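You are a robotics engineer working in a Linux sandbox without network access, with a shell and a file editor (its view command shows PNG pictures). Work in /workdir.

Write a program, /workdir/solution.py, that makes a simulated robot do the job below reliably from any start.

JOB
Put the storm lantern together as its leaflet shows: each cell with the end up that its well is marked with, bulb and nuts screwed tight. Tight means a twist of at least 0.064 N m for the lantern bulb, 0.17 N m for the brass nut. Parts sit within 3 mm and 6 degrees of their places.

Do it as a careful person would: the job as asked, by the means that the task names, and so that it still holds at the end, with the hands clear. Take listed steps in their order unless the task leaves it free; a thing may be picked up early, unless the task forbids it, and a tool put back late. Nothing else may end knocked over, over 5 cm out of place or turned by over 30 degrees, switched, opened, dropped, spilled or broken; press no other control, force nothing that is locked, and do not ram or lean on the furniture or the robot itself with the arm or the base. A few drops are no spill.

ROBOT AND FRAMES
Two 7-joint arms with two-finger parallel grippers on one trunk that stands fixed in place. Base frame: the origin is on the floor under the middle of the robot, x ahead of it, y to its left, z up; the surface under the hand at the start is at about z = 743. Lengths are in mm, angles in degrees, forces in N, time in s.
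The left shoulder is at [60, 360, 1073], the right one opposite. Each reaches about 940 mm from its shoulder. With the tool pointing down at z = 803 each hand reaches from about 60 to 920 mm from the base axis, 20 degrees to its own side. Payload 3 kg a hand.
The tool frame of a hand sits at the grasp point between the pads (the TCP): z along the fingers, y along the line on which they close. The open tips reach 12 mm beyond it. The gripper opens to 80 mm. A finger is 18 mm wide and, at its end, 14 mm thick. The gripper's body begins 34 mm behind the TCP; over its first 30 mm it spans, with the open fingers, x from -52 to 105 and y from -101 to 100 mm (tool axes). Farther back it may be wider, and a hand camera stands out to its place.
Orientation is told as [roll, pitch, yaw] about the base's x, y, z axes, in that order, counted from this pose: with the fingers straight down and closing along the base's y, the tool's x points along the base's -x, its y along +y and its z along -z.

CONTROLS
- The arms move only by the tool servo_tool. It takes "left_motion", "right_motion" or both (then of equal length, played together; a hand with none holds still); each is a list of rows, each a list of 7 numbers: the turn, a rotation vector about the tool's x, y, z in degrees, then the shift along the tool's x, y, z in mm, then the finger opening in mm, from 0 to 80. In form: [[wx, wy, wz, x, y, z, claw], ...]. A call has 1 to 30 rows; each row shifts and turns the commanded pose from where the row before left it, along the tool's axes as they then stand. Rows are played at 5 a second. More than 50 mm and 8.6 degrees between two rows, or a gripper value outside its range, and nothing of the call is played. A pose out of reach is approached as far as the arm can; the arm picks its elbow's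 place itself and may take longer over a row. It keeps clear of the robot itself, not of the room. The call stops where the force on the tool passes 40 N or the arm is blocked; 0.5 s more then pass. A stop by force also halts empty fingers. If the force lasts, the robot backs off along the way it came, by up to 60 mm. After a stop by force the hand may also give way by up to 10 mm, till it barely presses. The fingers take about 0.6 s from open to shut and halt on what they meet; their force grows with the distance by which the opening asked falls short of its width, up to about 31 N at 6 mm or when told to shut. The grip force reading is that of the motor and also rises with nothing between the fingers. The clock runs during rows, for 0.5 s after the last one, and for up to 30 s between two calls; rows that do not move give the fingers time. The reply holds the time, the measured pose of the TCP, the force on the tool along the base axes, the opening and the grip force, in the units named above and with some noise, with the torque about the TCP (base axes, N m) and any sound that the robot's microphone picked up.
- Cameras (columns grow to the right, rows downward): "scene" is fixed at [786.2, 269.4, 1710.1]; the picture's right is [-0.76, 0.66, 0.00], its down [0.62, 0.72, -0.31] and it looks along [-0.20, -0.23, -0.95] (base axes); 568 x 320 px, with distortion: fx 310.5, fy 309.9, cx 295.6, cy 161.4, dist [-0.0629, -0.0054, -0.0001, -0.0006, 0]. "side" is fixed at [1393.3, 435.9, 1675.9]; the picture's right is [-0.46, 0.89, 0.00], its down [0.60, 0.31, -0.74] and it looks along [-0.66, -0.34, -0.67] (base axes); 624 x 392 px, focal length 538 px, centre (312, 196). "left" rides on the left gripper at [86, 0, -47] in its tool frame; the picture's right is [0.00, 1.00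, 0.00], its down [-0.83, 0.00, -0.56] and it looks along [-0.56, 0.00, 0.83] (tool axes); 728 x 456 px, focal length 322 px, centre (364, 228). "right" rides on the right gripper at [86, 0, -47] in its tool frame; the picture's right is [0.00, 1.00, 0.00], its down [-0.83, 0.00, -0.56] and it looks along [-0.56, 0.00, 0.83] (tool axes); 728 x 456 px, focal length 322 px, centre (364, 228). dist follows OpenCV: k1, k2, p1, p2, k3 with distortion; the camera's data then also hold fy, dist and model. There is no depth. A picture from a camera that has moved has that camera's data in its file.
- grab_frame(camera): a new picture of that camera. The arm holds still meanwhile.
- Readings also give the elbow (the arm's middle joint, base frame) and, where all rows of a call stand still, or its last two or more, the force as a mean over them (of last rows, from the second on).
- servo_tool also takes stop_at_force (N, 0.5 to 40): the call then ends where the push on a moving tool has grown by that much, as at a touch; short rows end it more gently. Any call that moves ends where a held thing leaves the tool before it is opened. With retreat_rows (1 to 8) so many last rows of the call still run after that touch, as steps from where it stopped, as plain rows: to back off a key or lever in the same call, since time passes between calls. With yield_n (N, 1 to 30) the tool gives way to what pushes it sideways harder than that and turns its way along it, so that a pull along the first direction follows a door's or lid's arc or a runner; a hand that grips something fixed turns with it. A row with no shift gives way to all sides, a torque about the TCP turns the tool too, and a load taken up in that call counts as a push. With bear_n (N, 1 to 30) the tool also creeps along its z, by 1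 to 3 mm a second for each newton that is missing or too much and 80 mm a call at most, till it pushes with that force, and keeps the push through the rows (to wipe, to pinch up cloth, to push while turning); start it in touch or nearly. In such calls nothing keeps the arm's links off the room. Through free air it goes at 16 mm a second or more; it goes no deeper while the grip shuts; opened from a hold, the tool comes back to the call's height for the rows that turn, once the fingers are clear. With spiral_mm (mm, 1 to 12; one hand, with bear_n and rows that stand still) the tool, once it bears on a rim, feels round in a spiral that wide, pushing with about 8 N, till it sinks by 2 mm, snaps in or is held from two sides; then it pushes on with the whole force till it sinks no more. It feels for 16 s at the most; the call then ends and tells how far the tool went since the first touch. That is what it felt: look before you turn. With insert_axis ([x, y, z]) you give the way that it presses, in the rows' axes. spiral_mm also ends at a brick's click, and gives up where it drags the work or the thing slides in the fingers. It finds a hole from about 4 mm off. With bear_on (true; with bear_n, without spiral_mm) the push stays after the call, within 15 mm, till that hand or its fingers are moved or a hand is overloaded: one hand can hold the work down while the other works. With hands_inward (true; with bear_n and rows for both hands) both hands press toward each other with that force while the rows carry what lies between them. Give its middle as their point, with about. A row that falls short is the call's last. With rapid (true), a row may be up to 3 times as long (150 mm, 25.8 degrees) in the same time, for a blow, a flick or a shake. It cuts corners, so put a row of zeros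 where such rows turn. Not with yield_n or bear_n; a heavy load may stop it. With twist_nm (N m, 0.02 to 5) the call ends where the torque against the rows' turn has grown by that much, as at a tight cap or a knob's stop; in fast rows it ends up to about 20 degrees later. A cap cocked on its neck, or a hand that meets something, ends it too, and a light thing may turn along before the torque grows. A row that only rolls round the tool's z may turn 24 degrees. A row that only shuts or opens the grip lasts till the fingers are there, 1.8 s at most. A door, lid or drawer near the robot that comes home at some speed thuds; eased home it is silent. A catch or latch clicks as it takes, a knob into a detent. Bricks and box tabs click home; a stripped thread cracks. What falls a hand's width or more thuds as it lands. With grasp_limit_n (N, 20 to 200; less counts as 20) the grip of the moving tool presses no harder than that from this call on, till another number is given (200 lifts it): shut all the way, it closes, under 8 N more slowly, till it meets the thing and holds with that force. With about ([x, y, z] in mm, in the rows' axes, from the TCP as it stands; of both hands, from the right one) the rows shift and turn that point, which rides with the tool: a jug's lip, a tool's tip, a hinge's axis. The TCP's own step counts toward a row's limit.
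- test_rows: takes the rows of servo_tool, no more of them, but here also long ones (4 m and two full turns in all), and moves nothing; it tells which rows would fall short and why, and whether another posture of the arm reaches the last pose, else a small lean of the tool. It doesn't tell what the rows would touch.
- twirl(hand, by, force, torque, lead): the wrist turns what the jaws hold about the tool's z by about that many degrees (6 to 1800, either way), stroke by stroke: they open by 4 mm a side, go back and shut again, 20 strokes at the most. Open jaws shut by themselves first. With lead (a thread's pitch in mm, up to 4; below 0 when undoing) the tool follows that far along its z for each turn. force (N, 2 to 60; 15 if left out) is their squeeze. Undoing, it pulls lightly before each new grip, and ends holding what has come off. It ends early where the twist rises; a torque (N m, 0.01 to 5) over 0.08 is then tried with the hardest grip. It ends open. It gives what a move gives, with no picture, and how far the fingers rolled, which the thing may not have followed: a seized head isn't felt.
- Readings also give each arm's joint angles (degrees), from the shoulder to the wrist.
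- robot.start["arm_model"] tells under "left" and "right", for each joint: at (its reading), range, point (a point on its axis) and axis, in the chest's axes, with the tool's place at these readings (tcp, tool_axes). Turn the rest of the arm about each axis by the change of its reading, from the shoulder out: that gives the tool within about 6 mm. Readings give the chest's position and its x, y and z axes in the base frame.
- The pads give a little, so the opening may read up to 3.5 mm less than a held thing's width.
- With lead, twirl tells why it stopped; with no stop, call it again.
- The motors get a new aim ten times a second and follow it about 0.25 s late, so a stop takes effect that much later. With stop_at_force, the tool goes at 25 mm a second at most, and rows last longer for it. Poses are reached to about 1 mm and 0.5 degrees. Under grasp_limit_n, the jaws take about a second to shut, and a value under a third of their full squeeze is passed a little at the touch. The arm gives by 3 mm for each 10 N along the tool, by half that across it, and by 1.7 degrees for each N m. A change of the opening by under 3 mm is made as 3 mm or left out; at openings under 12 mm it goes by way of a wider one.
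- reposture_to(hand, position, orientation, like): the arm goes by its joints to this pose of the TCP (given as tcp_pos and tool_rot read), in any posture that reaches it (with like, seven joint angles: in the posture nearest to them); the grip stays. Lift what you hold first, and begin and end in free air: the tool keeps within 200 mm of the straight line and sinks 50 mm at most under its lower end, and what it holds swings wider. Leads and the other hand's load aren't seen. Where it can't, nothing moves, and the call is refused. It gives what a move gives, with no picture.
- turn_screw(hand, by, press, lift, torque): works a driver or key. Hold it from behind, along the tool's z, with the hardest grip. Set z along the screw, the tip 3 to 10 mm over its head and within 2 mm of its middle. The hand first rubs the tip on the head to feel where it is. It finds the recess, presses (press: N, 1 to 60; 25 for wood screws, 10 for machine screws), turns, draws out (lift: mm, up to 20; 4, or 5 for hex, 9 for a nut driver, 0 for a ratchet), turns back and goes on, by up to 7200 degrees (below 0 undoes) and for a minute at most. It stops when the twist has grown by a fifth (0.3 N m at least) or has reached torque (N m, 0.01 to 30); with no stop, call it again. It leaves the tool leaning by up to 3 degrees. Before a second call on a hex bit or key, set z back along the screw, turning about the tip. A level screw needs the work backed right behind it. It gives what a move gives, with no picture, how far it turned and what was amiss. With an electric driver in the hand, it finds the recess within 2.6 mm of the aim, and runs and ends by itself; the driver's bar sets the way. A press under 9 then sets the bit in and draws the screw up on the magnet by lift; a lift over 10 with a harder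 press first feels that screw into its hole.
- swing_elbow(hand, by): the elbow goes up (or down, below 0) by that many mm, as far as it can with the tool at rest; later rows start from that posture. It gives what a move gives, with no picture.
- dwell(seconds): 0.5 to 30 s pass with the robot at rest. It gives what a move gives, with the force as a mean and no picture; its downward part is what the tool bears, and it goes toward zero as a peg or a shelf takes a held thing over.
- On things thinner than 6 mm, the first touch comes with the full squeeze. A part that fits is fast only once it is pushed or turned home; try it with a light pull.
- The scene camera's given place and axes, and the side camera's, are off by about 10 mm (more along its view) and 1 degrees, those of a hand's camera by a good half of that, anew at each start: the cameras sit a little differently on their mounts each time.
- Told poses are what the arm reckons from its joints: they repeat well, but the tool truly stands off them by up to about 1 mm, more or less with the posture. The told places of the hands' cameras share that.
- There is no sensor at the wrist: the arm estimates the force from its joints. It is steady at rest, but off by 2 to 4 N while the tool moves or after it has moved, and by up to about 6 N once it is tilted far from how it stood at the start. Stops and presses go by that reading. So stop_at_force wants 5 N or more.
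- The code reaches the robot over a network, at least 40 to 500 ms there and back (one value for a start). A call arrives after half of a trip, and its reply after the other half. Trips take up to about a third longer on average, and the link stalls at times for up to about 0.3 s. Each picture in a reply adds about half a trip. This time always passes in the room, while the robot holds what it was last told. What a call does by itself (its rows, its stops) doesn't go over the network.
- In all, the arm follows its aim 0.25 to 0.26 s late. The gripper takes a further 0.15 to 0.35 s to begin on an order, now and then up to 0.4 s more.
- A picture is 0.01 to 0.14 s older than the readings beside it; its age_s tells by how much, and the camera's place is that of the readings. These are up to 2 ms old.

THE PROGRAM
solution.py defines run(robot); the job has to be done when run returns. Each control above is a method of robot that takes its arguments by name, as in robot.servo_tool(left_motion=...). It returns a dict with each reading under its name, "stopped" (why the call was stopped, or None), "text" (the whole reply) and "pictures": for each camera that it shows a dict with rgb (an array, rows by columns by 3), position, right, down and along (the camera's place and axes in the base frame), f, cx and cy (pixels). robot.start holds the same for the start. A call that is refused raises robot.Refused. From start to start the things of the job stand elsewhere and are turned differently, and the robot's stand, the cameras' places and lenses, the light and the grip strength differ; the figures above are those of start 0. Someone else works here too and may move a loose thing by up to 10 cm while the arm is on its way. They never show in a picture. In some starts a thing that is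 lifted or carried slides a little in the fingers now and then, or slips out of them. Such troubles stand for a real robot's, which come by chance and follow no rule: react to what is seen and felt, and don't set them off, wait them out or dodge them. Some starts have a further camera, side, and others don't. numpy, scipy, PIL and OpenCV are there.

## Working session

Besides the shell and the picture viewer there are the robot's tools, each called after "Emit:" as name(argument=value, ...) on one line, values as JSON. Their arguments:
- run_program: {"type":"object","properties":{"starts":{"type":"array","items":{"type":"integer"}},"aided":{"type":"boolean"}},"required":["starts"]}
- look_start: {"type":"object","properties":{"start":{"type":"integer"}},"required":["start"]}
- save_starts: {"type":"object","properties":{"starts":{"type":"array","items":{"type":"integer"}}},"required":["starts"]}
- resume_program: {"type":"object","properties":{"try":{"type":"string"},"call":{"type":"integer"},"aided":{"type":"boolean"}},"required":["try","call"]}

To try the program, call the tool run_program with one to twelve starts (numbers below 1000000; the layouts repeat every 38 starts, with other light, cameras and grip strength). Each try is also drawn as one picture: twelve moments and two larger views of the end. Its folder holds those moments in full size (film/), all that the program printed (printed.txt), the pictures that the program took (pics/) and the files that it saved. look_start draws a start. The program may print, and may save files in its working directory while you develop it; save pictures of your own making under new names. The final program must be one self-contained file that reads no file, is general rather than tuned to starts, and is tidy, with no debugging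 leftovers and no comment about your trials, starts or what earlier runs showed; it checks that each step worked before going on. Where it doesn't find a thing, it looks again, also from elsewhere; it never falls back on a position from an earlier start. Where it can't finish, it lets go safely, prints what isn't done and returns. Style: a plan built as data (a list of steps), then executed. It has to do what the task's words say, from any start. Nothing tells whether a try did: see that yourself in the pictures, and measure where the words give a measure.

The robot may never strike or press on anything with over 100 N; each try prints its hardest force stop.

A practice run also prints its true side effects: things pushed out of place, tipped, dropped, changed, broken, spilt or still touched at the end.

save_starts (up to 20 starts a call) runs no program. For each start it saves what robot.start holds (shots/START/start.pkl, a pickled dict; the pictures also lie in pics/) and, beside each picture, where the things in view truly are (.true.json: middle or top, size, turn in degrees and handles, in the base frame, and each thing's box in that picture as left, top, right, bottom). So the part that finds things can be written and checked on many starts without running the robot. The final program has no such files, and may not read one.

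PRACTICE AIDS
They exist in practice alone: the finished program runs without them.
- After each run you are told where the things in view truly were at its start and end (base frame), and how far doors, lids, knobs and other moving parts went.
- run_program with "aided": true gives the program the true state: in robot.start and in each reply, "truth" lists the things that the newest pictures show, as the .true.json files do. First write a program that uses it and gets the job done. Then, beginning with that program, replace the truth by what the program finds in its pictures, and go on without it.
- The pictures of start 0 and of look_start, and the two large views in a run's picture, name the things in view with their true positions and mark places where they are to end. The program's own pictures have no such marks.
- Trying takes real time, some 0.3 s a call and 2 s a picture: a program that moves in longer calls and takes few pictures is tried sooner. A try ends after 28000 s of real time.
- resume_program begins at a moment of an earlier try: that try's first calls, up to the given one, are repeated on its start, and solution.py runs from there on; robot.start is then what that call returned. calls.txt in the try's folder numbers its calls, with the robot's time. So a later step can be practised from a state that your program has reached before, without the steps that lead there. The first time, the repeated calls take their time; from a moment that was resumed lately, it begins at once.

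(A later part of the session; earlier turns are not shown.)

View /tmp/a.png

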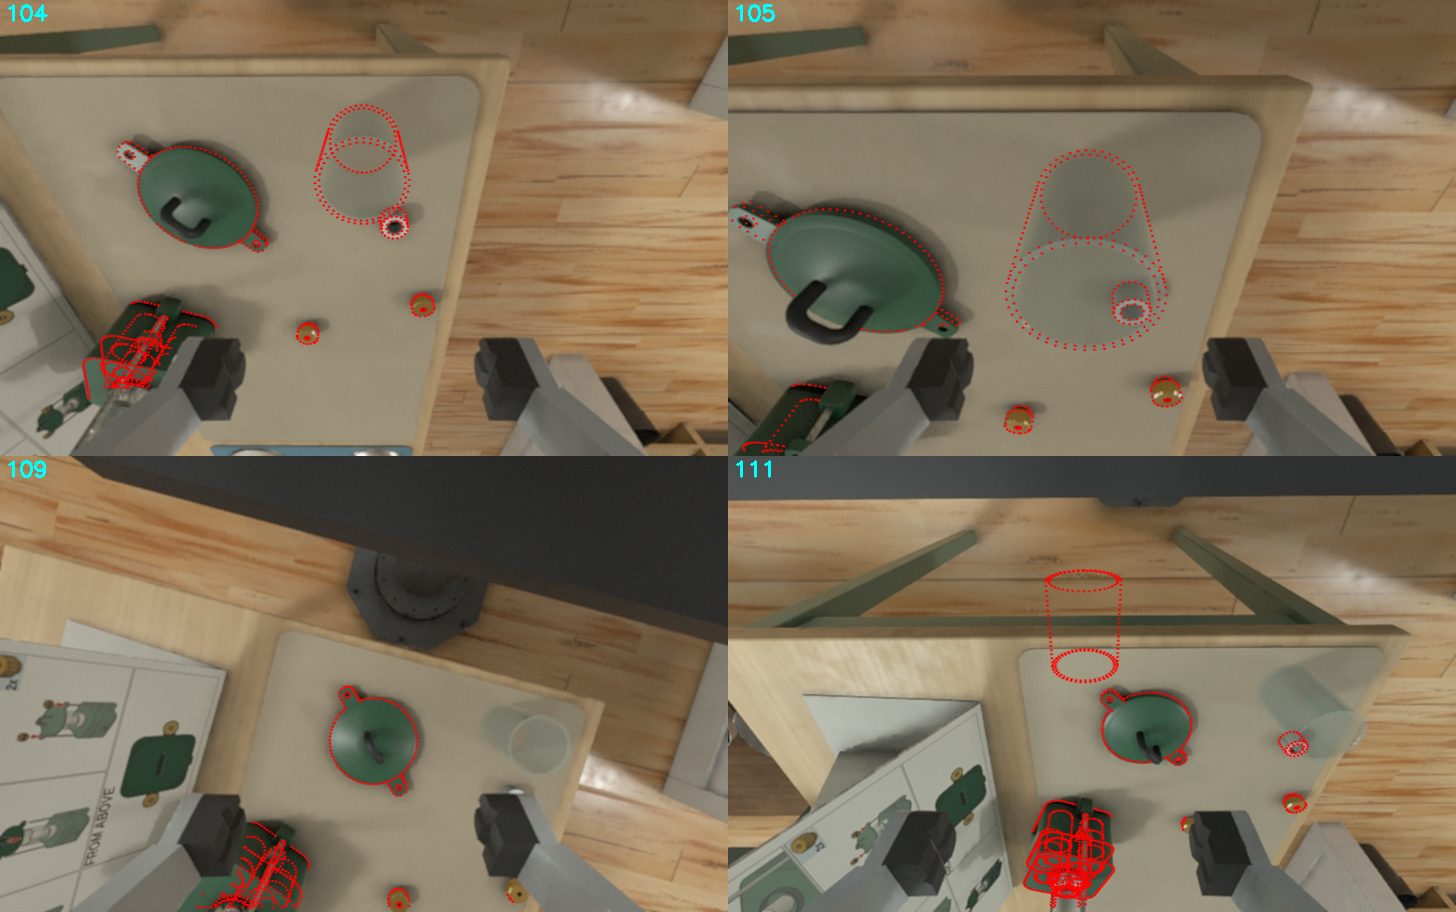

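```bash
cd /workdir/dev; ls -la; cat build.sh; wc -l p*.py; cat p7_job.py
```

```text
total 252
drwxr-xr-x 3 agent agent  4096 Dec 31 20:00 .
drwxr-xr-x 8 agent agent  4096 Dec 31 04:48 ..
-rw-r--r-- 1 agent agent  2292 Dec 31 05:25 L.py
-rw-r--r-- 1 agent agent  2021 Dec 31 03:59 ba.py
-rwxr-xr-x 1 agent agent   260 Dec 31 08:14 build.sh
-rw-r--r-- 1 agent agent  7066 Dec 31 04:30 cal.pkl
-rw-r--r-- 1 agent agent  1968 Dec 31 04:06 collect.py
-rw-r--r-- 1 agent agent  3593 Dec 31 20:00 dbg.py
-rw-r--r-- 1 agent agent    11 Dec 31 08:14 deep.py
-rw-r--r-- 1 agent agent  2413 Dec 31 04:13 dims.py
-rw-r--r-- 1 agent agent  4811 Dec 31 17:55 dry.py
-rw-r--r-- 1 agent agent   369 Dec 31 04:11 ds.py
-rw-r--r-- 1 agent agent   617 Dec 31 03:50 e1.py
-rw-r--r-- 1 agent agent  1386 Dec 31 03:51 e2.py
-rw-r--r-- 1 agent agent   846 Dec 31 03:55 e3.py
-rw-r--r-- 1 agent agent  2068 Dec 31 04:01 e4.py
-rw-r--r-- 1 agent agent  2335 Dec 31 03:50 lib0.py
-rw-r--r-- 1 agent agent  2011 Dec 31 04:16 makes.py
-rw-r--r-- 1 agent agent   733 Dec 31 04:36 mock.py
drwxr-xr-x 2 agent agent  4096 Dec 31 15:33 old1
-rw-r--r-- 1 agent agent   452 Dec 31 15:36 p0_head.py
-rw-r--r-- 1 agent agent  1963 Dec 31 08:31 p1_geom.py
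-rw-r--r-- 1 agent agent  8622 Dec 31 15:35 p2_find.py
-rw-r--r-- 1 agent agent  6512 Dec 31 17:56 p2_parts.py
-rw-r--r-- 1 agent agent  5710 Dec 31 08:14 p2_shapes.py
-rw-r--r-- 1 agent agent  5993 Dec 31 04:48 p2_view.py
-rw-r--r-- 1 agent agent 11704 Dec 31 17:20 p3_arm.py
-rw-r--r-- 1 agent agent 15587 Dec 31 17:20 p4_bench.py
-rw-r--r-- 1 agent agent 15930 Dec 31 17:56 p5_plan.py
-rw-r--r-- 1 agent agent  7375 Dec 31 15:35 p6_hands.py
-rw-r--r-- 1 agent agent 15660 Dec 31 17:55 p7_job.py
-rw-r--r-- 1 agent agent  1144 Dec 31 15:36 p8_run.py
-rw-r--r-- 1 agent agent   565 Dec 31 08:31 res.py
-rw-r--r-- 1 agent agent   413 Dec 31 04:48 t1.py
-rw-r--r-- 1 agent agent   481 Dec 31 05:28 t2.py
-rw-r--r-- 1 agent agent  1210 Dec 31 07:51 t3.py
-rw-r--r-- 1 agent agent   562 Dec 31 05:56 t4.py
-rw-r--r-- 1 agent agent   398 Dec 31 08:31 t5.py
-rw-r--r-- 1 agent agent  1340 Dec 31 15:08 t6.py
-rw-r--r-- 1 agent agent  1288 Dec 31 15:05 t7.py
-rw-r--r-- 1 agent agent  1144 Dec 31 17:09 t8.py
-rw-r--r-- 1 agent agent  1387 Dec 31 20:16 t9.py
-rw-r--r-- 1 agent agent   897 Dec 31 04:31 t_survey.py
-rw-r--r-- 1 agent agent  1462 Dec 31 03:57 view.py
#!/bin/bash
# build.sh tailfile -> solution.py
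cd /workdir/dev
cat p0_head.py p1_geom.py p2_shapes.py p2_parts.py p2_view.py p2_find.py p3_arm.py p4_bench.py p5_plan.py p6_hands.py p7_job.py p8_run.py "$@" > ../solution.py
python3 -m py_compile ../solution.py
   14 p0_head.py
   76 p1_geom.py
  157 p2_find.py
  146 p2_parts.py
  110 p2_shapes.py
  122 p2_view.py
  255 p3_arm.py
  299 p4_bench.py
  281 p5_plan.py
  164 p6_hands.py
  328 p7_job.py
   31 p8_run.py
 1983 total


# ---------------------------------------------------------------- the job

SEATED = 3.5        # most that a picture shows a seated part above its seat
PROBES = [np.zeros(3)] + [far * heading(angle + 33 * far) for far in (0.9, 1.8) for angle in range(0, 360, 60)]


class Job:
    """The actions that the plan's steps are made of."""

    def __init__(self, bench):
        self.bench, self.hands = bench, Hands(bench)

    def seat(self, place):
        return self.bench.base.pose @ place.seat

    def height(self, arm, place):
        """Of the held part above its seat."""
        if arm.width < arm.held_width - 4:
            raise Trouble(f'the {place.kind.name} has left the fingers')
        return arm.held.pose[2, 3] - self.seat(place)[2, 3]

    # -- getting there

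    def approach(self, arm, place, hold, spin):
        """Come over the place from above, looking again and again at the lantern and at what the hand holds."""
        bench, views = self.bench, []

        def tool(aside, rise):
            pose = moved(self.seat(place) @ turn(spin * Z), (place.entry + rise) * Z) @ inverse(arm.hold if arm.held else hold)
            options = [pose @ shift(0, share * aside, 0) for share in (1, 0.7, 0.4)]
            return next((option for option in options if arm.posture(moved(option, 15 * Z)) is not None), pose)
        bench.go_over(arm, tool(*place.looks[0]))
        bench.sight_lantern([arm.look()], arm.held)
        for aside, rise in place.looks:
            (arm.move if aside else arm.creep)(tool(aside, rise))
            views.append(arm.look())
            if arm.held:
                self.hands.regard(arm, views[-1])
            bench.sight_lantern(views, arm.held)
        arm.creep(tool(0, 3))

    def hand_for(self, place):
        """(arm, hold, width, spin, height to let go at) for the hand that gets at the place most easily."""
        hold, width = place.straight_holds()[0]
        options = [(self.hands.planner.seating(arm, hold, width, place), arm) for arm in self.bench.arms if not arm.held]
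        seating, arm = min(options, key=lambda option: option[0] or (np.inf,))
        if not seating:
            raise Trouble(f'no hand can get at the {place.kind.name}')
        return arm, hold, width, *seating[1:]

    def reach(self, place):
        """The arm whose open fingers are round the part in its place; one is brought there if none is."""
        for arm in self.bench.arms:
            if distance(arm.tool, self.seat(place) @ inverse(place.straight_holds()[0][0])) < 27:
                return arm
        arm, hold, width, spin, drop = self.hand_for(place)
        arm.grip(width + 9)
        self.approach(arm, place, hold, spin)
        arm.creep(moved(arm.aim, (drop - place.entry - 3) * Z))
        return arm

    def down_to(self, arm, place, rise, speed, force):
        """Feel the held part down to a height above its seat; returns the height that it gets to."""
        stopped = arm.follow([moved(arm.aim, (rise - self.height(arm, place)) * Z)], step=speed, stop_at_force=force)
        DEBUG('down', rise, stopped and stopped[:30], self.height(arm, place), arm.force)
        return self.height(arm, place)

    def enter(self, place):
        """Fetch a part and feel it into its guide; returns the arm and the height to let go at."""
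        arm = self.hands.fetch(place)
        seating = self.hands.planner.seating(arm, arm.hold, arm.width, place)
        if not seating:
            raise Trouble(f'the {place.kind.name} cannot be put in as it is held')
        _, spin, drop = seating
        self.approach(arm, place, arm.hold, spin)
        over = arm.aim
        for offset in PROBES:
            if offset.any():
                arm.move(at_height(arm.aim, over[2, 3]), moved(over, offset), step=3)
            if self.down_to(arm, place, place.entry - 7, 1.2, 6) < place.entry - 1.5:
                return arm, drop
        raise Trouble(f'the {place.kind.name} does not go in')

    def settle(self, part, place):
        place.part, part.pose, part.placed = part, self.seat(place), True

    def release(self, place):
        part = place.part
        place.part, place.turns, part.placed = None, 0.0, False
        return part

    def leave_in(self, arm, place):
        self.settle(arm.held, place)
        self.hands.let_go(arm, 8)

    # -- checking

    def rise_in_picture(self, view, place):
        """How far the picture shows the part above its seat; None if it does not show it there."""
        bench, seat, fits = self.bench, self.seat(place), []
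        others = [part.thing for part in bench.lantern() if part is not place.part]
        for rise in (0, 4, 8):
            pose = moved(seat, rise * Z)
            motion, score = fit([(place.kind.shape, pose)], [view], shift(pose[:3, 3]), (1, 1, 0.5, 0.3, 0.3, 3), others, 8)
            fits.append((score, (motion @ pose - seat)[2, 3]))
        score, rise = max(fits)
        DEBUG('inspect', place.kind.name, score, rise, colour_share(Part(place.kind, seat), [view], others))
        return rise if score > place.kind.least_score else None

    def rise_seen(self, arm, place):
        """Take the hand off and see, if need be from three sides, how far the part stands above where it should."""
        self.hands.withdraw(arm)
        sides = [arm.aim @ shift(0, aside, 0) for aside in (60, -60)]
        rises = []
        for pose in [arm.aim] + [pose for pose in sides if arm.posture(pose) is not None]:
            arm.move(pose)
            view = arm.look()
            self.bench.sight_lantern([view])
            rise = self.rise_in_picture(view, place)
            rises += [] if rise is None else [rise - place.unscrewed]
            if rises and rises[-1] < SEATED:
                break
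        return min(rises, default=None)

    def inspect(self, arm, place):
        rise = self.rise_seen(arm, place)
        if rise is None:
            raise Trouble(f'the {place.kind.name} does not show in its seat')
        if rise > SEATED:
            raise Trouble(f'the {place.kind.name} shows {rise:.0f} mm above its seat')

    def look_in(self, place):
        """Bring a free hand over the place, and see how far a part stands above its seat; None if none shows."""
        arm, hold, _, spin, _ = self.hand_for(place)
        arm.grip(OPEN)
        self.bench.go_over(arm, self.seat(place) @ turn(spin * Z) @ inverse(hold))
        return self.rise_seen(arm, place)

    def recover(self, place=None):
        """Get clear after trouble, and find out where the lantern and any part that has got away are now."""
        bench = self.bench
        lost = self.hands.back_off()
        if bench.lantern_lost:
            bench.seek_lantern()
        if place and place.part and self.look_in(place) is None:
            lost.append(self.release(place))
        for part in lost:
            over_seat = place and part.kind is place.kind and np.hypot(*(part.pose - self.seat(place))[:2, 3]) < 8
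            if over_seat and self.look_in(place) is not None:
                self.settle(part, place)
            else:
                bench.seek(part)

    def take_out(self, place):
        """Lift a part that has not gone home, so as to put it in anew."""
        arm = self.reach(place)
        self.hands.close_on(arm, place.part, place.straight_holds()[0][1])
        self.release(place)
        arm.creep(moved(arm.aim, (place.entry + 10) * Z))

    # -- actions

    def put_in(self, place):
        if place.part:
            if place.kind is KINDS['cell'] or (self.look_in(place) or 0) < SEATED:
                return
            self.take_out(place)
        arm, drop = self.enter(place)
        if self.height(arm, place) > drop + 6:
            self.down_to(arm, place, drop + 4, 4, 12)
        height = self.down_to(arm, place, drop or -6, 1.2, 26 if self.height(arm, place) > drop + 6 else 12)
        if height > drop + 3:
            raise Trouble(f'the {place.kind.name} sticks {height:.0f} mm above its seat')
        self.leave_in(arm, place)
        if place.kind is not KINDS['cell']:
            self.inspect(arm, place)

    def press_home(self, place):
        """Push a cell down with the shut fingers, which tells its height as well."""
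        self.put_in(place)
        arm = self.reach(place)
        top = place.part.cloud[:, 2].max() + FINGER_REACH
        arm.move(at_height(arm.aim, top + 30))
        arm.grip(0)
        arm.follow([at_height(arm.aim, top + 3)], step=4, stop_at_force=8)
        arm.follow([at_height(arm.aim, top - 8)], step=1.5, stop_at_force=28)
        rise = arm.tool[2, 3] - top
        DEBUG('press', rise, arm.force)
        if not -5 < rise < 3:
            raise Trouble(f'the cell is felt {rise:.0f} mm above its seat')
        self.inspect(arm, place)

    def start_thread(self, place):
        """Set a part on its thread: bear lightly on it and turn till it has slid down to where that begins."""
        if place.part:
            return
        arm, _ = self.enter(place)
        seat = self.seat(place)
        for _ in range(3):
            arm.follow([seat @ turn(-angle * Z) @ inverse(seat) @ arm.aim for angle in range(5, 40, 5)], swing=5, bear_n=5)
            height = self.height(arm, place)
            DEBUG('run on', height, arm.force, arm.reply['stopped'])
            if height < place.thread.length + 1.5:
                break
        if height > place.thread.length + 6:
            raise Trouble(f'the {place.kind.name} does not get down to its thread')
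        self.leave_in(arm, place)

    def stroke(self, arm, place, most, gently):
        """Turn the part on by one stroke of the wrist; returns whether it hardly gave before the twist rose."""
        thread, seat = place.thread, self.seat(place)
        across = seat @ downward(180 if seat[:3, 0] @ arm.tool[:3, 0] > 0 else 0)
        start = moved(across @ turn(-thread.stroke / 2 * Z), (place.unscrewed + thread.grip) * Z)
        arm.move(arm.aim @ turn(turn_between(arm.aim, start)[2] * Z), start)
        by = min(most, thread.stroke, 110 if gently else 360, arm.roll_room(arm.joints) - 8)
        width = place.straight_holds()[0][1]
        self.hands.shut_on(arm, place.kind, width)
        twist = thread.torque * (1.25 if not gently else 1 if place.turns < thread.turns + 0.4 else 0.75)
        stopped = arm.follow([start @ turn(by * Z)], swing=1.5 if gently else 8, twist_nm=twist)
        rolled = turn_between(start, arm.tool)[2]
        place.turns += rolled / 360
        DEBUG('stroke', by, rolled, twist, stopped and stopped[:60], place.turns, (inverse(seat) @ arm.tool)[:3, 3], arm.force, arm.width, TRUE(arm, place, gently))
        arm.grip(width + 8)
        if stopped and 'torque grew' not in stopped:
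            raise Trouble(f'the {arm.side} arm {stopped}')
        return bool(stopped) and rolled < 15

    def screw(self, place, goal):
        """Turn the part down until it has made so many turns or is tight; returns the arm and whether it is tight."""
        self.start_thread(place)
        arm, stalls = self.reach(place), 0
        while place.turns < goal - 0.03 and stalls < 2:
            gently = stalls > 0 or place.turns > place.thread.turns - 0.85
            most = 360 * ((goal if gently else place.thread.turns - 0.8) - place.turns)
            stalls = stalls + 1 if self.stroke(arm, place, most, gently) else 0
        if stalls == 2 and place.turns < place.thread.turns - 2:
            raise Trouble(f'the {place.kind.name} jams after {place.turns:.1f} turns')
        return arm, stalls == 2

    def run_down(self, place):
        """Screw a nut down till it all but touches: tightened alone, it would tip the hood."""
        arm, _ = self.screw(place, place.thread.turns - 0.8)
        self.inspect(arm, place)

    def tighten(self, place):
        arm, tight = self.screw(place, max(place.turns, place.thread.turns) + 2)
        if not tight:
            raise Trouble(f'the {place.kind.name} does not come tight')
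        self.inspect(arm, place)


# ---------------------------------------------------------------- the plan

@dataclass
class Thread:
    pitch: float
    length: float       # from where it catches down to the seat
    torque: float       # the twist at which turning stops: well over what counts as tight
    stroke: float       # how far the hand can roll among the other parts
    grip: float         # height of the TCP above the part's underside while it is turned

    @property
    def turns(self):
        return self.length / self.pitch


@dataclass
class Place:
    """Where a part belongs, in the frame of the base, and how it gets there."""
    kind: Kind
    seat: np.ndarray
    entry: float                            # height above the seat at which the part meets its guide
    drops: tuple = (0,)                     # heights above the seat at which it may be let go
    looks: tuple = ((0, 45), (0, 8))        # where to aim from: aside along the tool's y, and above the entry
    thread: Thread = None
    part: Part = None                       # what has been put there
    turns: float = 0.0                      # how far that has been screwed

    @property
    def unscrewed(self):
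        """How far a part on the thread still stands above its seat."""
        return max(0.0, self.thread.length - self.turns * self.thread.pitch) if self.thread else 0.0

    def straight_holds(self):
        """The holds with which an upright hand seats the part."""
        return [(hold, width) for hold, width in self.kind.holds if hold[2, 2] * self.seat[2, 2] < -0.99]


@dataclass
class Step:
    title: str
    action: callable
    place: Place
    done: bool = False


def build_plan(marks):
    """The leaflet's steps, with each cell turned as its well is marked."""
    ends = {1: ('plus', shift(0, 0, 7.2)), -1: ('minus', shift(0, 0, 68) @ turn(180 * X))}
    past_it = ((120, 40), (-120, 40), (0, 10))
    lid = Place(KINDS['battery lid'], shift(0, 0, DECK), ROD_TOP - DECK, looks=past_it)
    cone = Place(KINDS['reflector cone'], shift(0, 0, 73.8), 18, (0, 2, 4, 6))
    bulb = Place(KINDS['bulb'], shift(0, 0, 79.7), 12.3, thread=Thread(2.8, 8.6, 0.22, 104, 48))
    globe = Place(KINDS['globe'], shift(0, 0, 73.4), 17, looks=((0, 70), (0, 8)))
    hood = Place(KINDS['hood'], shift(0, 0, 143.4), 22, looks=past_it)
    first, second = (Place(KINDS['brass nut'], shift(x, 0, 154.5), 17.5, (6,), thread=Thread(1, 6.4, 0.3, 128, 21))
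                     for x in (ROD_X, -ROD_X))
    plan = []
    for mark, corner in sorted(zip(marks, CORNERS), reverse=True):
        end, seat = ends[mark]
        well = Place(KINDS['cell'], shift(np.multiply(corner, WELL_XY), 0) @ seat, 41, (2, 4, 6, 9, 12, 15, 18, 21, 24))
        plan += [Step(f'put in a cell with its {end} end up', Job.put_in, well),
                 Step('press that cell home', Job.press_home, well)]
    return plan + [
        Step('put on the battery lid', Job.put_in, lid),
        Step('put on the reflector cone', Job.put_in, cone),
        Step('set the bulb in its socket', Job.start_thread, bulb),
        Step('screw the bulb tight', Job.tighten, bulb),
        Step('put on the globe', Job.put_in, globe),
        Step('put on the hood', Job.put_in, hood),
        Step('set the first nut on its rod', Job.start_thread, first),
        Step('run the first nut down', Job.run_down, first),
        Step('set the second nut on its rod', Job.start_thread, second),
        Step('screw the second nut tight', Job.tighten, second),
        Step('screw the first nut tight', Job.tighten, first),
        Step('check that the second nut is still tight', Job.tighten, second)]
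```

```bash
cd /workdir/dev; cat p0_head.py p1_geom.py p3_arm.py p8_run.py
```

```text
"""Assemble the storm lantern as its leaflet shows.

Lengths are in mm and angles in degrees. A pose is a 4 x 4 matrix; a part's own frame
lies in the middle of its underside, with z up and x along the line of the rods.
"""
from dataclasses import dataclass
from functools import lru_cache, partial
from itertools import product

import cv2
import numpy as np
from scipy.spatial import ConvexHull, cKDTree
from scipy.spatial.transform import Rotation


# ---------------------------------------------------------------- geometry

X, Y, Z = np.eye(3)
inverse = np.linalg.inv


def unit(v):
    v = np.asarray(v, float)
    return v / np.maximum(np.linalg.norm(v, axis=-1, keepdims=True), 1e-9)


def shift(*offset):
    pose = np.eye(4)
    pose[:3, 3] = np.hstack(offset)
    return pose


def turn(rotation_vector):
    pose = np.eye(4)
    pose[:3, :3] = cv2.Rodrigues(np.radians(np.asarray(rotation_vector, float)))[0]
    return pose


def apply(pose, points):
    return np.asarray(points, float) @ pose[:3, :3].T + pose[:3, 3]


def turn_between(a, b):
    """Rotation vector, in the axes of a, that turns a into b."""
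    return Rotation.from_matrix(a[:3, :3].T @ b[:3, :3]).as_rotvec(degrees=True)


def distance(a, b):
    return float(np.linalg.norm(a[:3, 3] - b[:3, 3]))


def bearing(v):
    return float(np.degrees(np.arctan2(v[1], v[0])))


def heading(angle):
    return np.array([np.cos(np.radians(angle)), np.sin(np.radians(angle)), 0.0])


def angle_between(u, v):
    return float(np.degrees(np.arccos(np.clip(unit(u) @ unit(v), -1, 1))))


def wrap(angle, period=360):
    return (angle + period / 2) % period - period / 2


def moved(pose, offset):
    """The pose shifted along the base axes."""
    return shift(offset) @ pose


def at_height(pose, z):
    return moved(pose, (z - pose[2, 3]) * Z)


def upright(pose, z):
    """The pose, stood level at a height."""
    return shift(pose[:2, 3], z) @ turn(bearing(pose[:3, 0]) * Z)


def spun_like(pose, like):
    """The pose, spun about its own z so that its y axis comes as near as it can to that of `like`."""
    return pose @ turn((bearing(like[:3, 1] @ pose[:3, :3]) - 90) * Z)


def downward(yaw, lean=0.0, toward=None):
    """Tool pointing down with its camera facing `yaw`; the fingers lean to `toward`."""
    axis = -heading((yaw if toward is None else toward) + 90)
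    return turn(lean * axis) @ turn(yaw * Z) @ turn(180 * Y)

# ---------------------------------------------------------------- arms

OPEN = 80.0
FINGER_REACH = 12.0
FLIP = np.diag([-1.0, 1.0, -1.0])       # the tool's axes where its told angles are zero
DRAWN_IN = (-35, 0, 118, 0, 97)         # second to sixth joint, with the hand high and near the shoulder
HAND_BOXES = [((-21, -102, -112), (21, 102, -34)),    # body
              ((-52, -16, -83), (-21, 16, -46)),      # box on its back
              ((21, -5, -100), (80, 5, -72)),         # camera stalk
              ((75, -13, -83), (111, 13, -47)),       # camera
              ((-26, -60, -112), (26, 60, -72)),      # shoulder of the body
              ((-32, -32, -112), (32, 32, -88))]      # flange


def told_angles(tool):
    """Roll, pitch and yaw of a tool pose."""
    axes = tool[:3, :3] @ FLIP
    yaw = bearing(axes[:, 0])
    rest = turn(-yaw * Z)[:3, :3] @ axes
    return [bearing((rest[1, 1], -rest[1, 2])), bearing((rest[0, 0], -rest[2, 0])), yaw]


def finger_boxes(opening):
    boxes = []
    for side in (1, -1):
        for half_x, inner, outer, back, front in ((9, 0, 14.5, -8, FINGER_REACH), (10.5, 8, 26, -34, -8)):
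            ys = sorted([side * (opening / 2 + inner), side * (opening / 2 + outer)])
            boxes.append(((-half_x, ys[0], back), (half_x, ys[1], front)))
    return boxes


def hand_gap(tool, boxes, points):
    """Least distance, up to 40 mm, from the hand's boxes and its wrist to any of the points."""
    local = apply(inverse(tool), points)
    low, high = np.array(HAND_BOXES + boxes, float).transpose(1, 0, 2)
    local = local[(local[:, 2] < high[:, 2].max() + 40) & (np.abs(local[:, :2]) < 150).all(axis=1)]
    if not len(local):
        return 40.0
    outside = np.maximum(np.maximum(low[:, None] - local, local - high[:, None]), 0)
    gap = np.sqrt(np.einsum('bij,bij->bi', outside, outside).min())
    wrist = np.hypot(np.maximum(np.hypot(local[:, 0], local[:, 1]) - 45, 0), np.maximum(local[:, 2] + 110, 0))
    return float(min(gap, wrist.min(), 40.0))


def box_corners(box, margin=0.0):
    ends = np.add(box, [[-margin], [margin]])
    return np.array([(x, y, z) for x in ends[:, 0] for y in ends[:, 1] for z in ends[:, 2]])


def hand_corners(tool, boxes):
    return apply(tool, np.concatenate([box_corners(box) for box in HAND_BOXES + boxes]))


def wrist_underside(tool):
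    ball = unit([-Z] + [heading(angle) - 0.6 * Z for angle in range(0, 360, 45)])
    return np.concatenate(apply(tool, [(0, 0, -170), (0, 0, -245)])[:, None] + 62 * ball)


@lru_cache
def hand_shape(opening):
    return Shape(*[Body([(0.5, low[2]), (0.5, high[2])], at=np.add(low, high)[:2] / 2,
                        core=np.subtract(high, low)[:2] / 2) for low, high in HAND_BOXES + finger_boxes(opening)])


def segment_gap(a, b, points):
    along = np.clip((points - a) @ (b - a) / ((b - a) @ (b - a)), 0, 1)
    return float(np.linalg.norm(points - a - along[:, None] * (b - a), axis=1).min())


class Trouble(Exception):
    """A step did not work out; the message says what was seen or felt."""


class Arm:
    """One arm: its kinematics, its moves and its camera."""

    def __init__(self, robot, side):
        self.robot, self.side = robot, side
        model = robot.start['arm_model'][side]
        chest = np.eye(4)
        chest[:3, :3] = np.array(robot.start['chest axes']).T
        chest[:3, 3] = robot.start['chest position']
        self.rest_joints = np.array(model['at'], float)
        self.limits = np.array(model['range'], float)
        self.points = apply(chest, model['point'])
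        self.axes = unit(np.array(model['axis']) @ chest[:3, :3].T)
        self.rest_tool = shift(apply(chest, model['tcp']))
        self.rest_tool[:3, :3] = Rotation.from_matrix(chest[:3, :3] @ np.array(model['tool_axes']).T).as_matrix()
        self.roll_sign = np.sign(self.axes[6] @ self.rest_tool[:3, 2])
        self.shoulder = self.points[0]
        self.mount_error = np.zeros(6)
        self.opening = OPEN
        self.held = None        # the part in the fingers
        self.hold = None        # its pose in the tool frame
        self.held_width = 0.0
        self.take(robot.start)
        self.aim = self.tool

    # -- readings

    def take(self, reply):
        self.reply = reply
        self.tool = shift(reply[self.side + '_tcp_pos'])
        angles = Rotation.from_euler('xyz', reply[self.side + '_tool_rot'], degrees=True)
        self.tool[:3, :3] = angles.as_matrix() @ FLIP
        self.joints = np.array(reply[self.side + '_joint angles'], float)
        self.width = reply[self.side + '_grip_width']
        self.force = np.array(reply[self.side + '_contact_force'], float)
        self.torque = np.array(reply[self.side + '_wrist_torque'], float)
        if self.held:
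            self.held.pose = self.tool @ self.hold

    def boxes(self):
        """The fingers, and what they hold, as boxes in the tool frame."""
        if not self.held:
            return finger_boxes(self.opening)
        cloud = apply(self.hold, self.held.kind.shape.cloud)
        return finger_boxes(self.width) + [(cloud.min(axis=0), cloud.max(axis=0))]

    def look(self):
        picture = self.robot.grab_frame(camera=self.side)['pictures'][self.side]
        return View(self, picture)

    # -- kinematics

    def forward(self, joints):
        chain, points, axes = np.eye(4), [], []
        for point, axis, angle in zip(self.points, self.axes, joints - self.rest_joints):
            points.append(chain[:3, :3] @ point + chain[:3, 3])
            axes.append(chain[:3, :3] @ axis)
            joint = turn(axis * angle)
            joint[:3, 3] = point - joint[:3, :3] @ point
            chain = chain @ joint
        return chain @ self.rest_tool, np.array(points), np.array(axes)

    def posture(self, tool):
        """Joint angles that reach the pose with the elbow up and room to spare, or None."""
        if np.linalg.norm(tool[:3, 3] - 207 * tool[:3, 2] - self.shoulder) > 805:
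            return None
        first = self.axes[0][2] * bearing(tool[:3, 3] - 207 * tool[:3, 2] - self.shoulder)
        joints = np.array([first, 15, 0, 110, 0, 60, 0.0])
        joints[6] = self.roll_sign * bearing((inverse(self.forward(joints)[0]) @ tool)[:3, 0])
        for _ in range(30):
            now, points, axes = self.forward(joints)
            error = np.r_[(tool[:3, 3] - now[:3, 3]) / 300, now[:3, :3] @ np.radians(turn_between(now, tool))]
            if np.linalg.norm(error) < 0.002:
                break
            jacobian = np.r_[np.cross(axes, now[:3, 3] - points).T / 300, axes.T]
            jacobian[:, 2] = 0
            step = np.degrees(jacobian.T @ np.linalg.solve(jacobian @ jacobian.T + 1e-3 * np.eye(6), error))
            joints = joints + step * min(1, 30 / np.abs(step).max())
            joints[3] = max(joints[3], 31)
        else:
            return None
        middle = self.limits[6].mean()
        joints[6] = middle + wrap(joints[6] - middle)
        return joints if self.joint_room(joints) > 2 else None

    def joint_room(self, joints):
        return float(np.minimum(joints - self.limits[:, 0], self.limits[:, 1] - joints).min())

    def roll_room(self, joints):
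        """How far the wrist can still roll clockwise."""
        return float(np.max(self.roll_sign * (self.limits[6] - joints[6])))

    def link_gap(self, joints, points):
        """Least distance from the forearm and the wrist to any of the points."""
        tool, at, _ = self.forward(joints)
        wrist_end = tool[:3, 3] - 207 * tool[:3, 2]
        return min(segment_gap(at[3], at[4], points) - 65, segment_gap(at[4], wrist_end, points) - 58)

    def drawn_in(self, joints, share):
        """The posture with the hand drawn in and up by that share, facing the same way."""
        return joints + share * (np.r_[joints[0], DRAWN_IN, joints[6]] - joints)

    # -- moves

    def rows(self, way, step, swing):
        rows, pose = [], self.aim
        for goal in way:
            rotation, offset = turn_between(pose, goal).round(4), (goal[:3, 3] - pose[:3, 3]).round(4)
            pace = swing if rotation[:2].any() or offset.any() else 2.6 * swing
            count = max(1, int(np.ceil(max(np.linalg.norm(offset) / step, np.linalg.norm(rotation) / pace))))
            for _ in range(count):
                along = pose[:3, :3].T @ offset / count
                rows.append([float(v) for v in (*rotation / count, *along, self.opening)])
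                pose = pose @ shift(along) @ turn(rotation / count)
        return rows

    def play(self, rows, **options):
        """Send rows; returns why they were stopped, or None."""
        for first in range(0, len(rows), 30):
            self.take(self.robot.servo_tool(**{self.side + '_motion': rows[first:first + 30]}, **options))
            if self.reply['stopped']:
                break
        return self.reply['stopped']

    def at(self, pose):
        return distance(self.tool, pose) < 0.9 and np.linalg.norm(turn_between(self.tool, pose)) < 0.7

    def follow(self, way, step=30.0, swing=8.0, **options):
        """Go through the poses in straight lines; returns why it was stopped, or None."""
        stopped = self.play(self.rows(way, step, swing) + [[0.0] * 6 + [self.opening]], **options)
        self.aim = way[-1] if self.at(way[-1]) and not stopped else self.tool
        return stopped

    def move(self, *way, step=30.0, **options):
        """A move that has to arrive."""
        for _ in range(3):
            stopped = self.follow(way, step, **options)
            if stopped:
                raise Trouble(f'the {self.side} arm {stopped}')
            if self.at(way[-1]):
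                return
            way = way[-1:]
        DEBUG('short', self.side, (way[-1] - self.tool)[:3, 3], turn_between(self.tool, way[-1]), self.joints, self.posture(way[-1]), self.reply['text'].split('chest axes')[1][50:])
        if distance(self.tool, way[-1]) > 3:
            raise Trouble(f'the {self.side} arm falls short of its goal')

    def creep(self, *way):
        """A slow move among things, which ends at a touch."""
        self.move(*way, step=5.0, stop_at_force=9)

    def hop(self, joints, goal, splits=2):
        """One move by the joints; if the robot finds no way, it is made in halves."""
        try:
            self.take(self.robot.reposture_to(hand=self.side, position=goal[:3, 3].tolist(),
                                              orientation=told_angles(goal), like=joints.tolist()))
        except self.robot.Refused:
            DEBUG('refused', self.joints, joints)
            if not splits:
                raise
            halfway = (self.joints + joints) / 2
            self.hop(halfway, self.forward(halfway)[0], splits - 1)
            self.hop(joints, goal, splits - 1)
        self.aim = self.tool
        if self.reply['stopped']:
            raise Trouble(f"the {self.side} arm {self.reply['stopped']}")

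    def swing(self, postures, goal):
        """Go through the postures by the joints, in hops short enough to stay near straight, and end at the pose."""
        hops = []
        for a, b in zip(postures, postures[1:]):
            if np.abs(b - a).max() > 0.5:
                trace = [self.forward(joints)[0] for joints in np.linspace(a, b, 7)]
                count = int(max(sum(map(distance, trace, trace[1:])) / 480, np.abs(b - a).max() / 160)) + 1
                hops += list(np.linspace(a, b, count + 1)[1:])
        for joints in hops[:-1]:
            self.hop(joints, self.forward(joints)[0])
        self.hop(postures[-1], goal)

    def grip(self, opening):
        self.opening = float(np.clip(opening, 0, OPEN))
        self.play([[0.0] * 6 + [self.opening]])


def attempt(robot, title, action, recover):
    """Try an action up to five times, getting clear in between; returns whether it worked."""
    for number in range(5):
        try:
            if number:
                recover()
            action()
            return True
        except (Trouble, robot.Refused) as trouble:
            print(f'Trouble as I {title}: {trouble}.')
            DEBUG('TROUBLE', TRACE())
    return False


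def run(robot):
    bench = Bench(robot)
    job = Job(bench)
    if attempt(robot, 'look over the table', bench.survey, job.recover):
        plan = build_plan(bench.marks)
        for step in plan:
            DEBUG('STEP', step.title, MARK(plan))
            step.done = attempt(robot, step.title, partial(step.action, job, step.place), partial(job.recover, step.place))
            if not step.done:
                break
        left = [step.title for step in plan if not step.done]
    else:
        left = ['the whole job']
    attempt(robot, 'take the hands clear', job.hands.retire, job.hands.back_off)
    print('Not done: ' + '; '.join(left) + '.' if left else 'The lantern is put together.')
```

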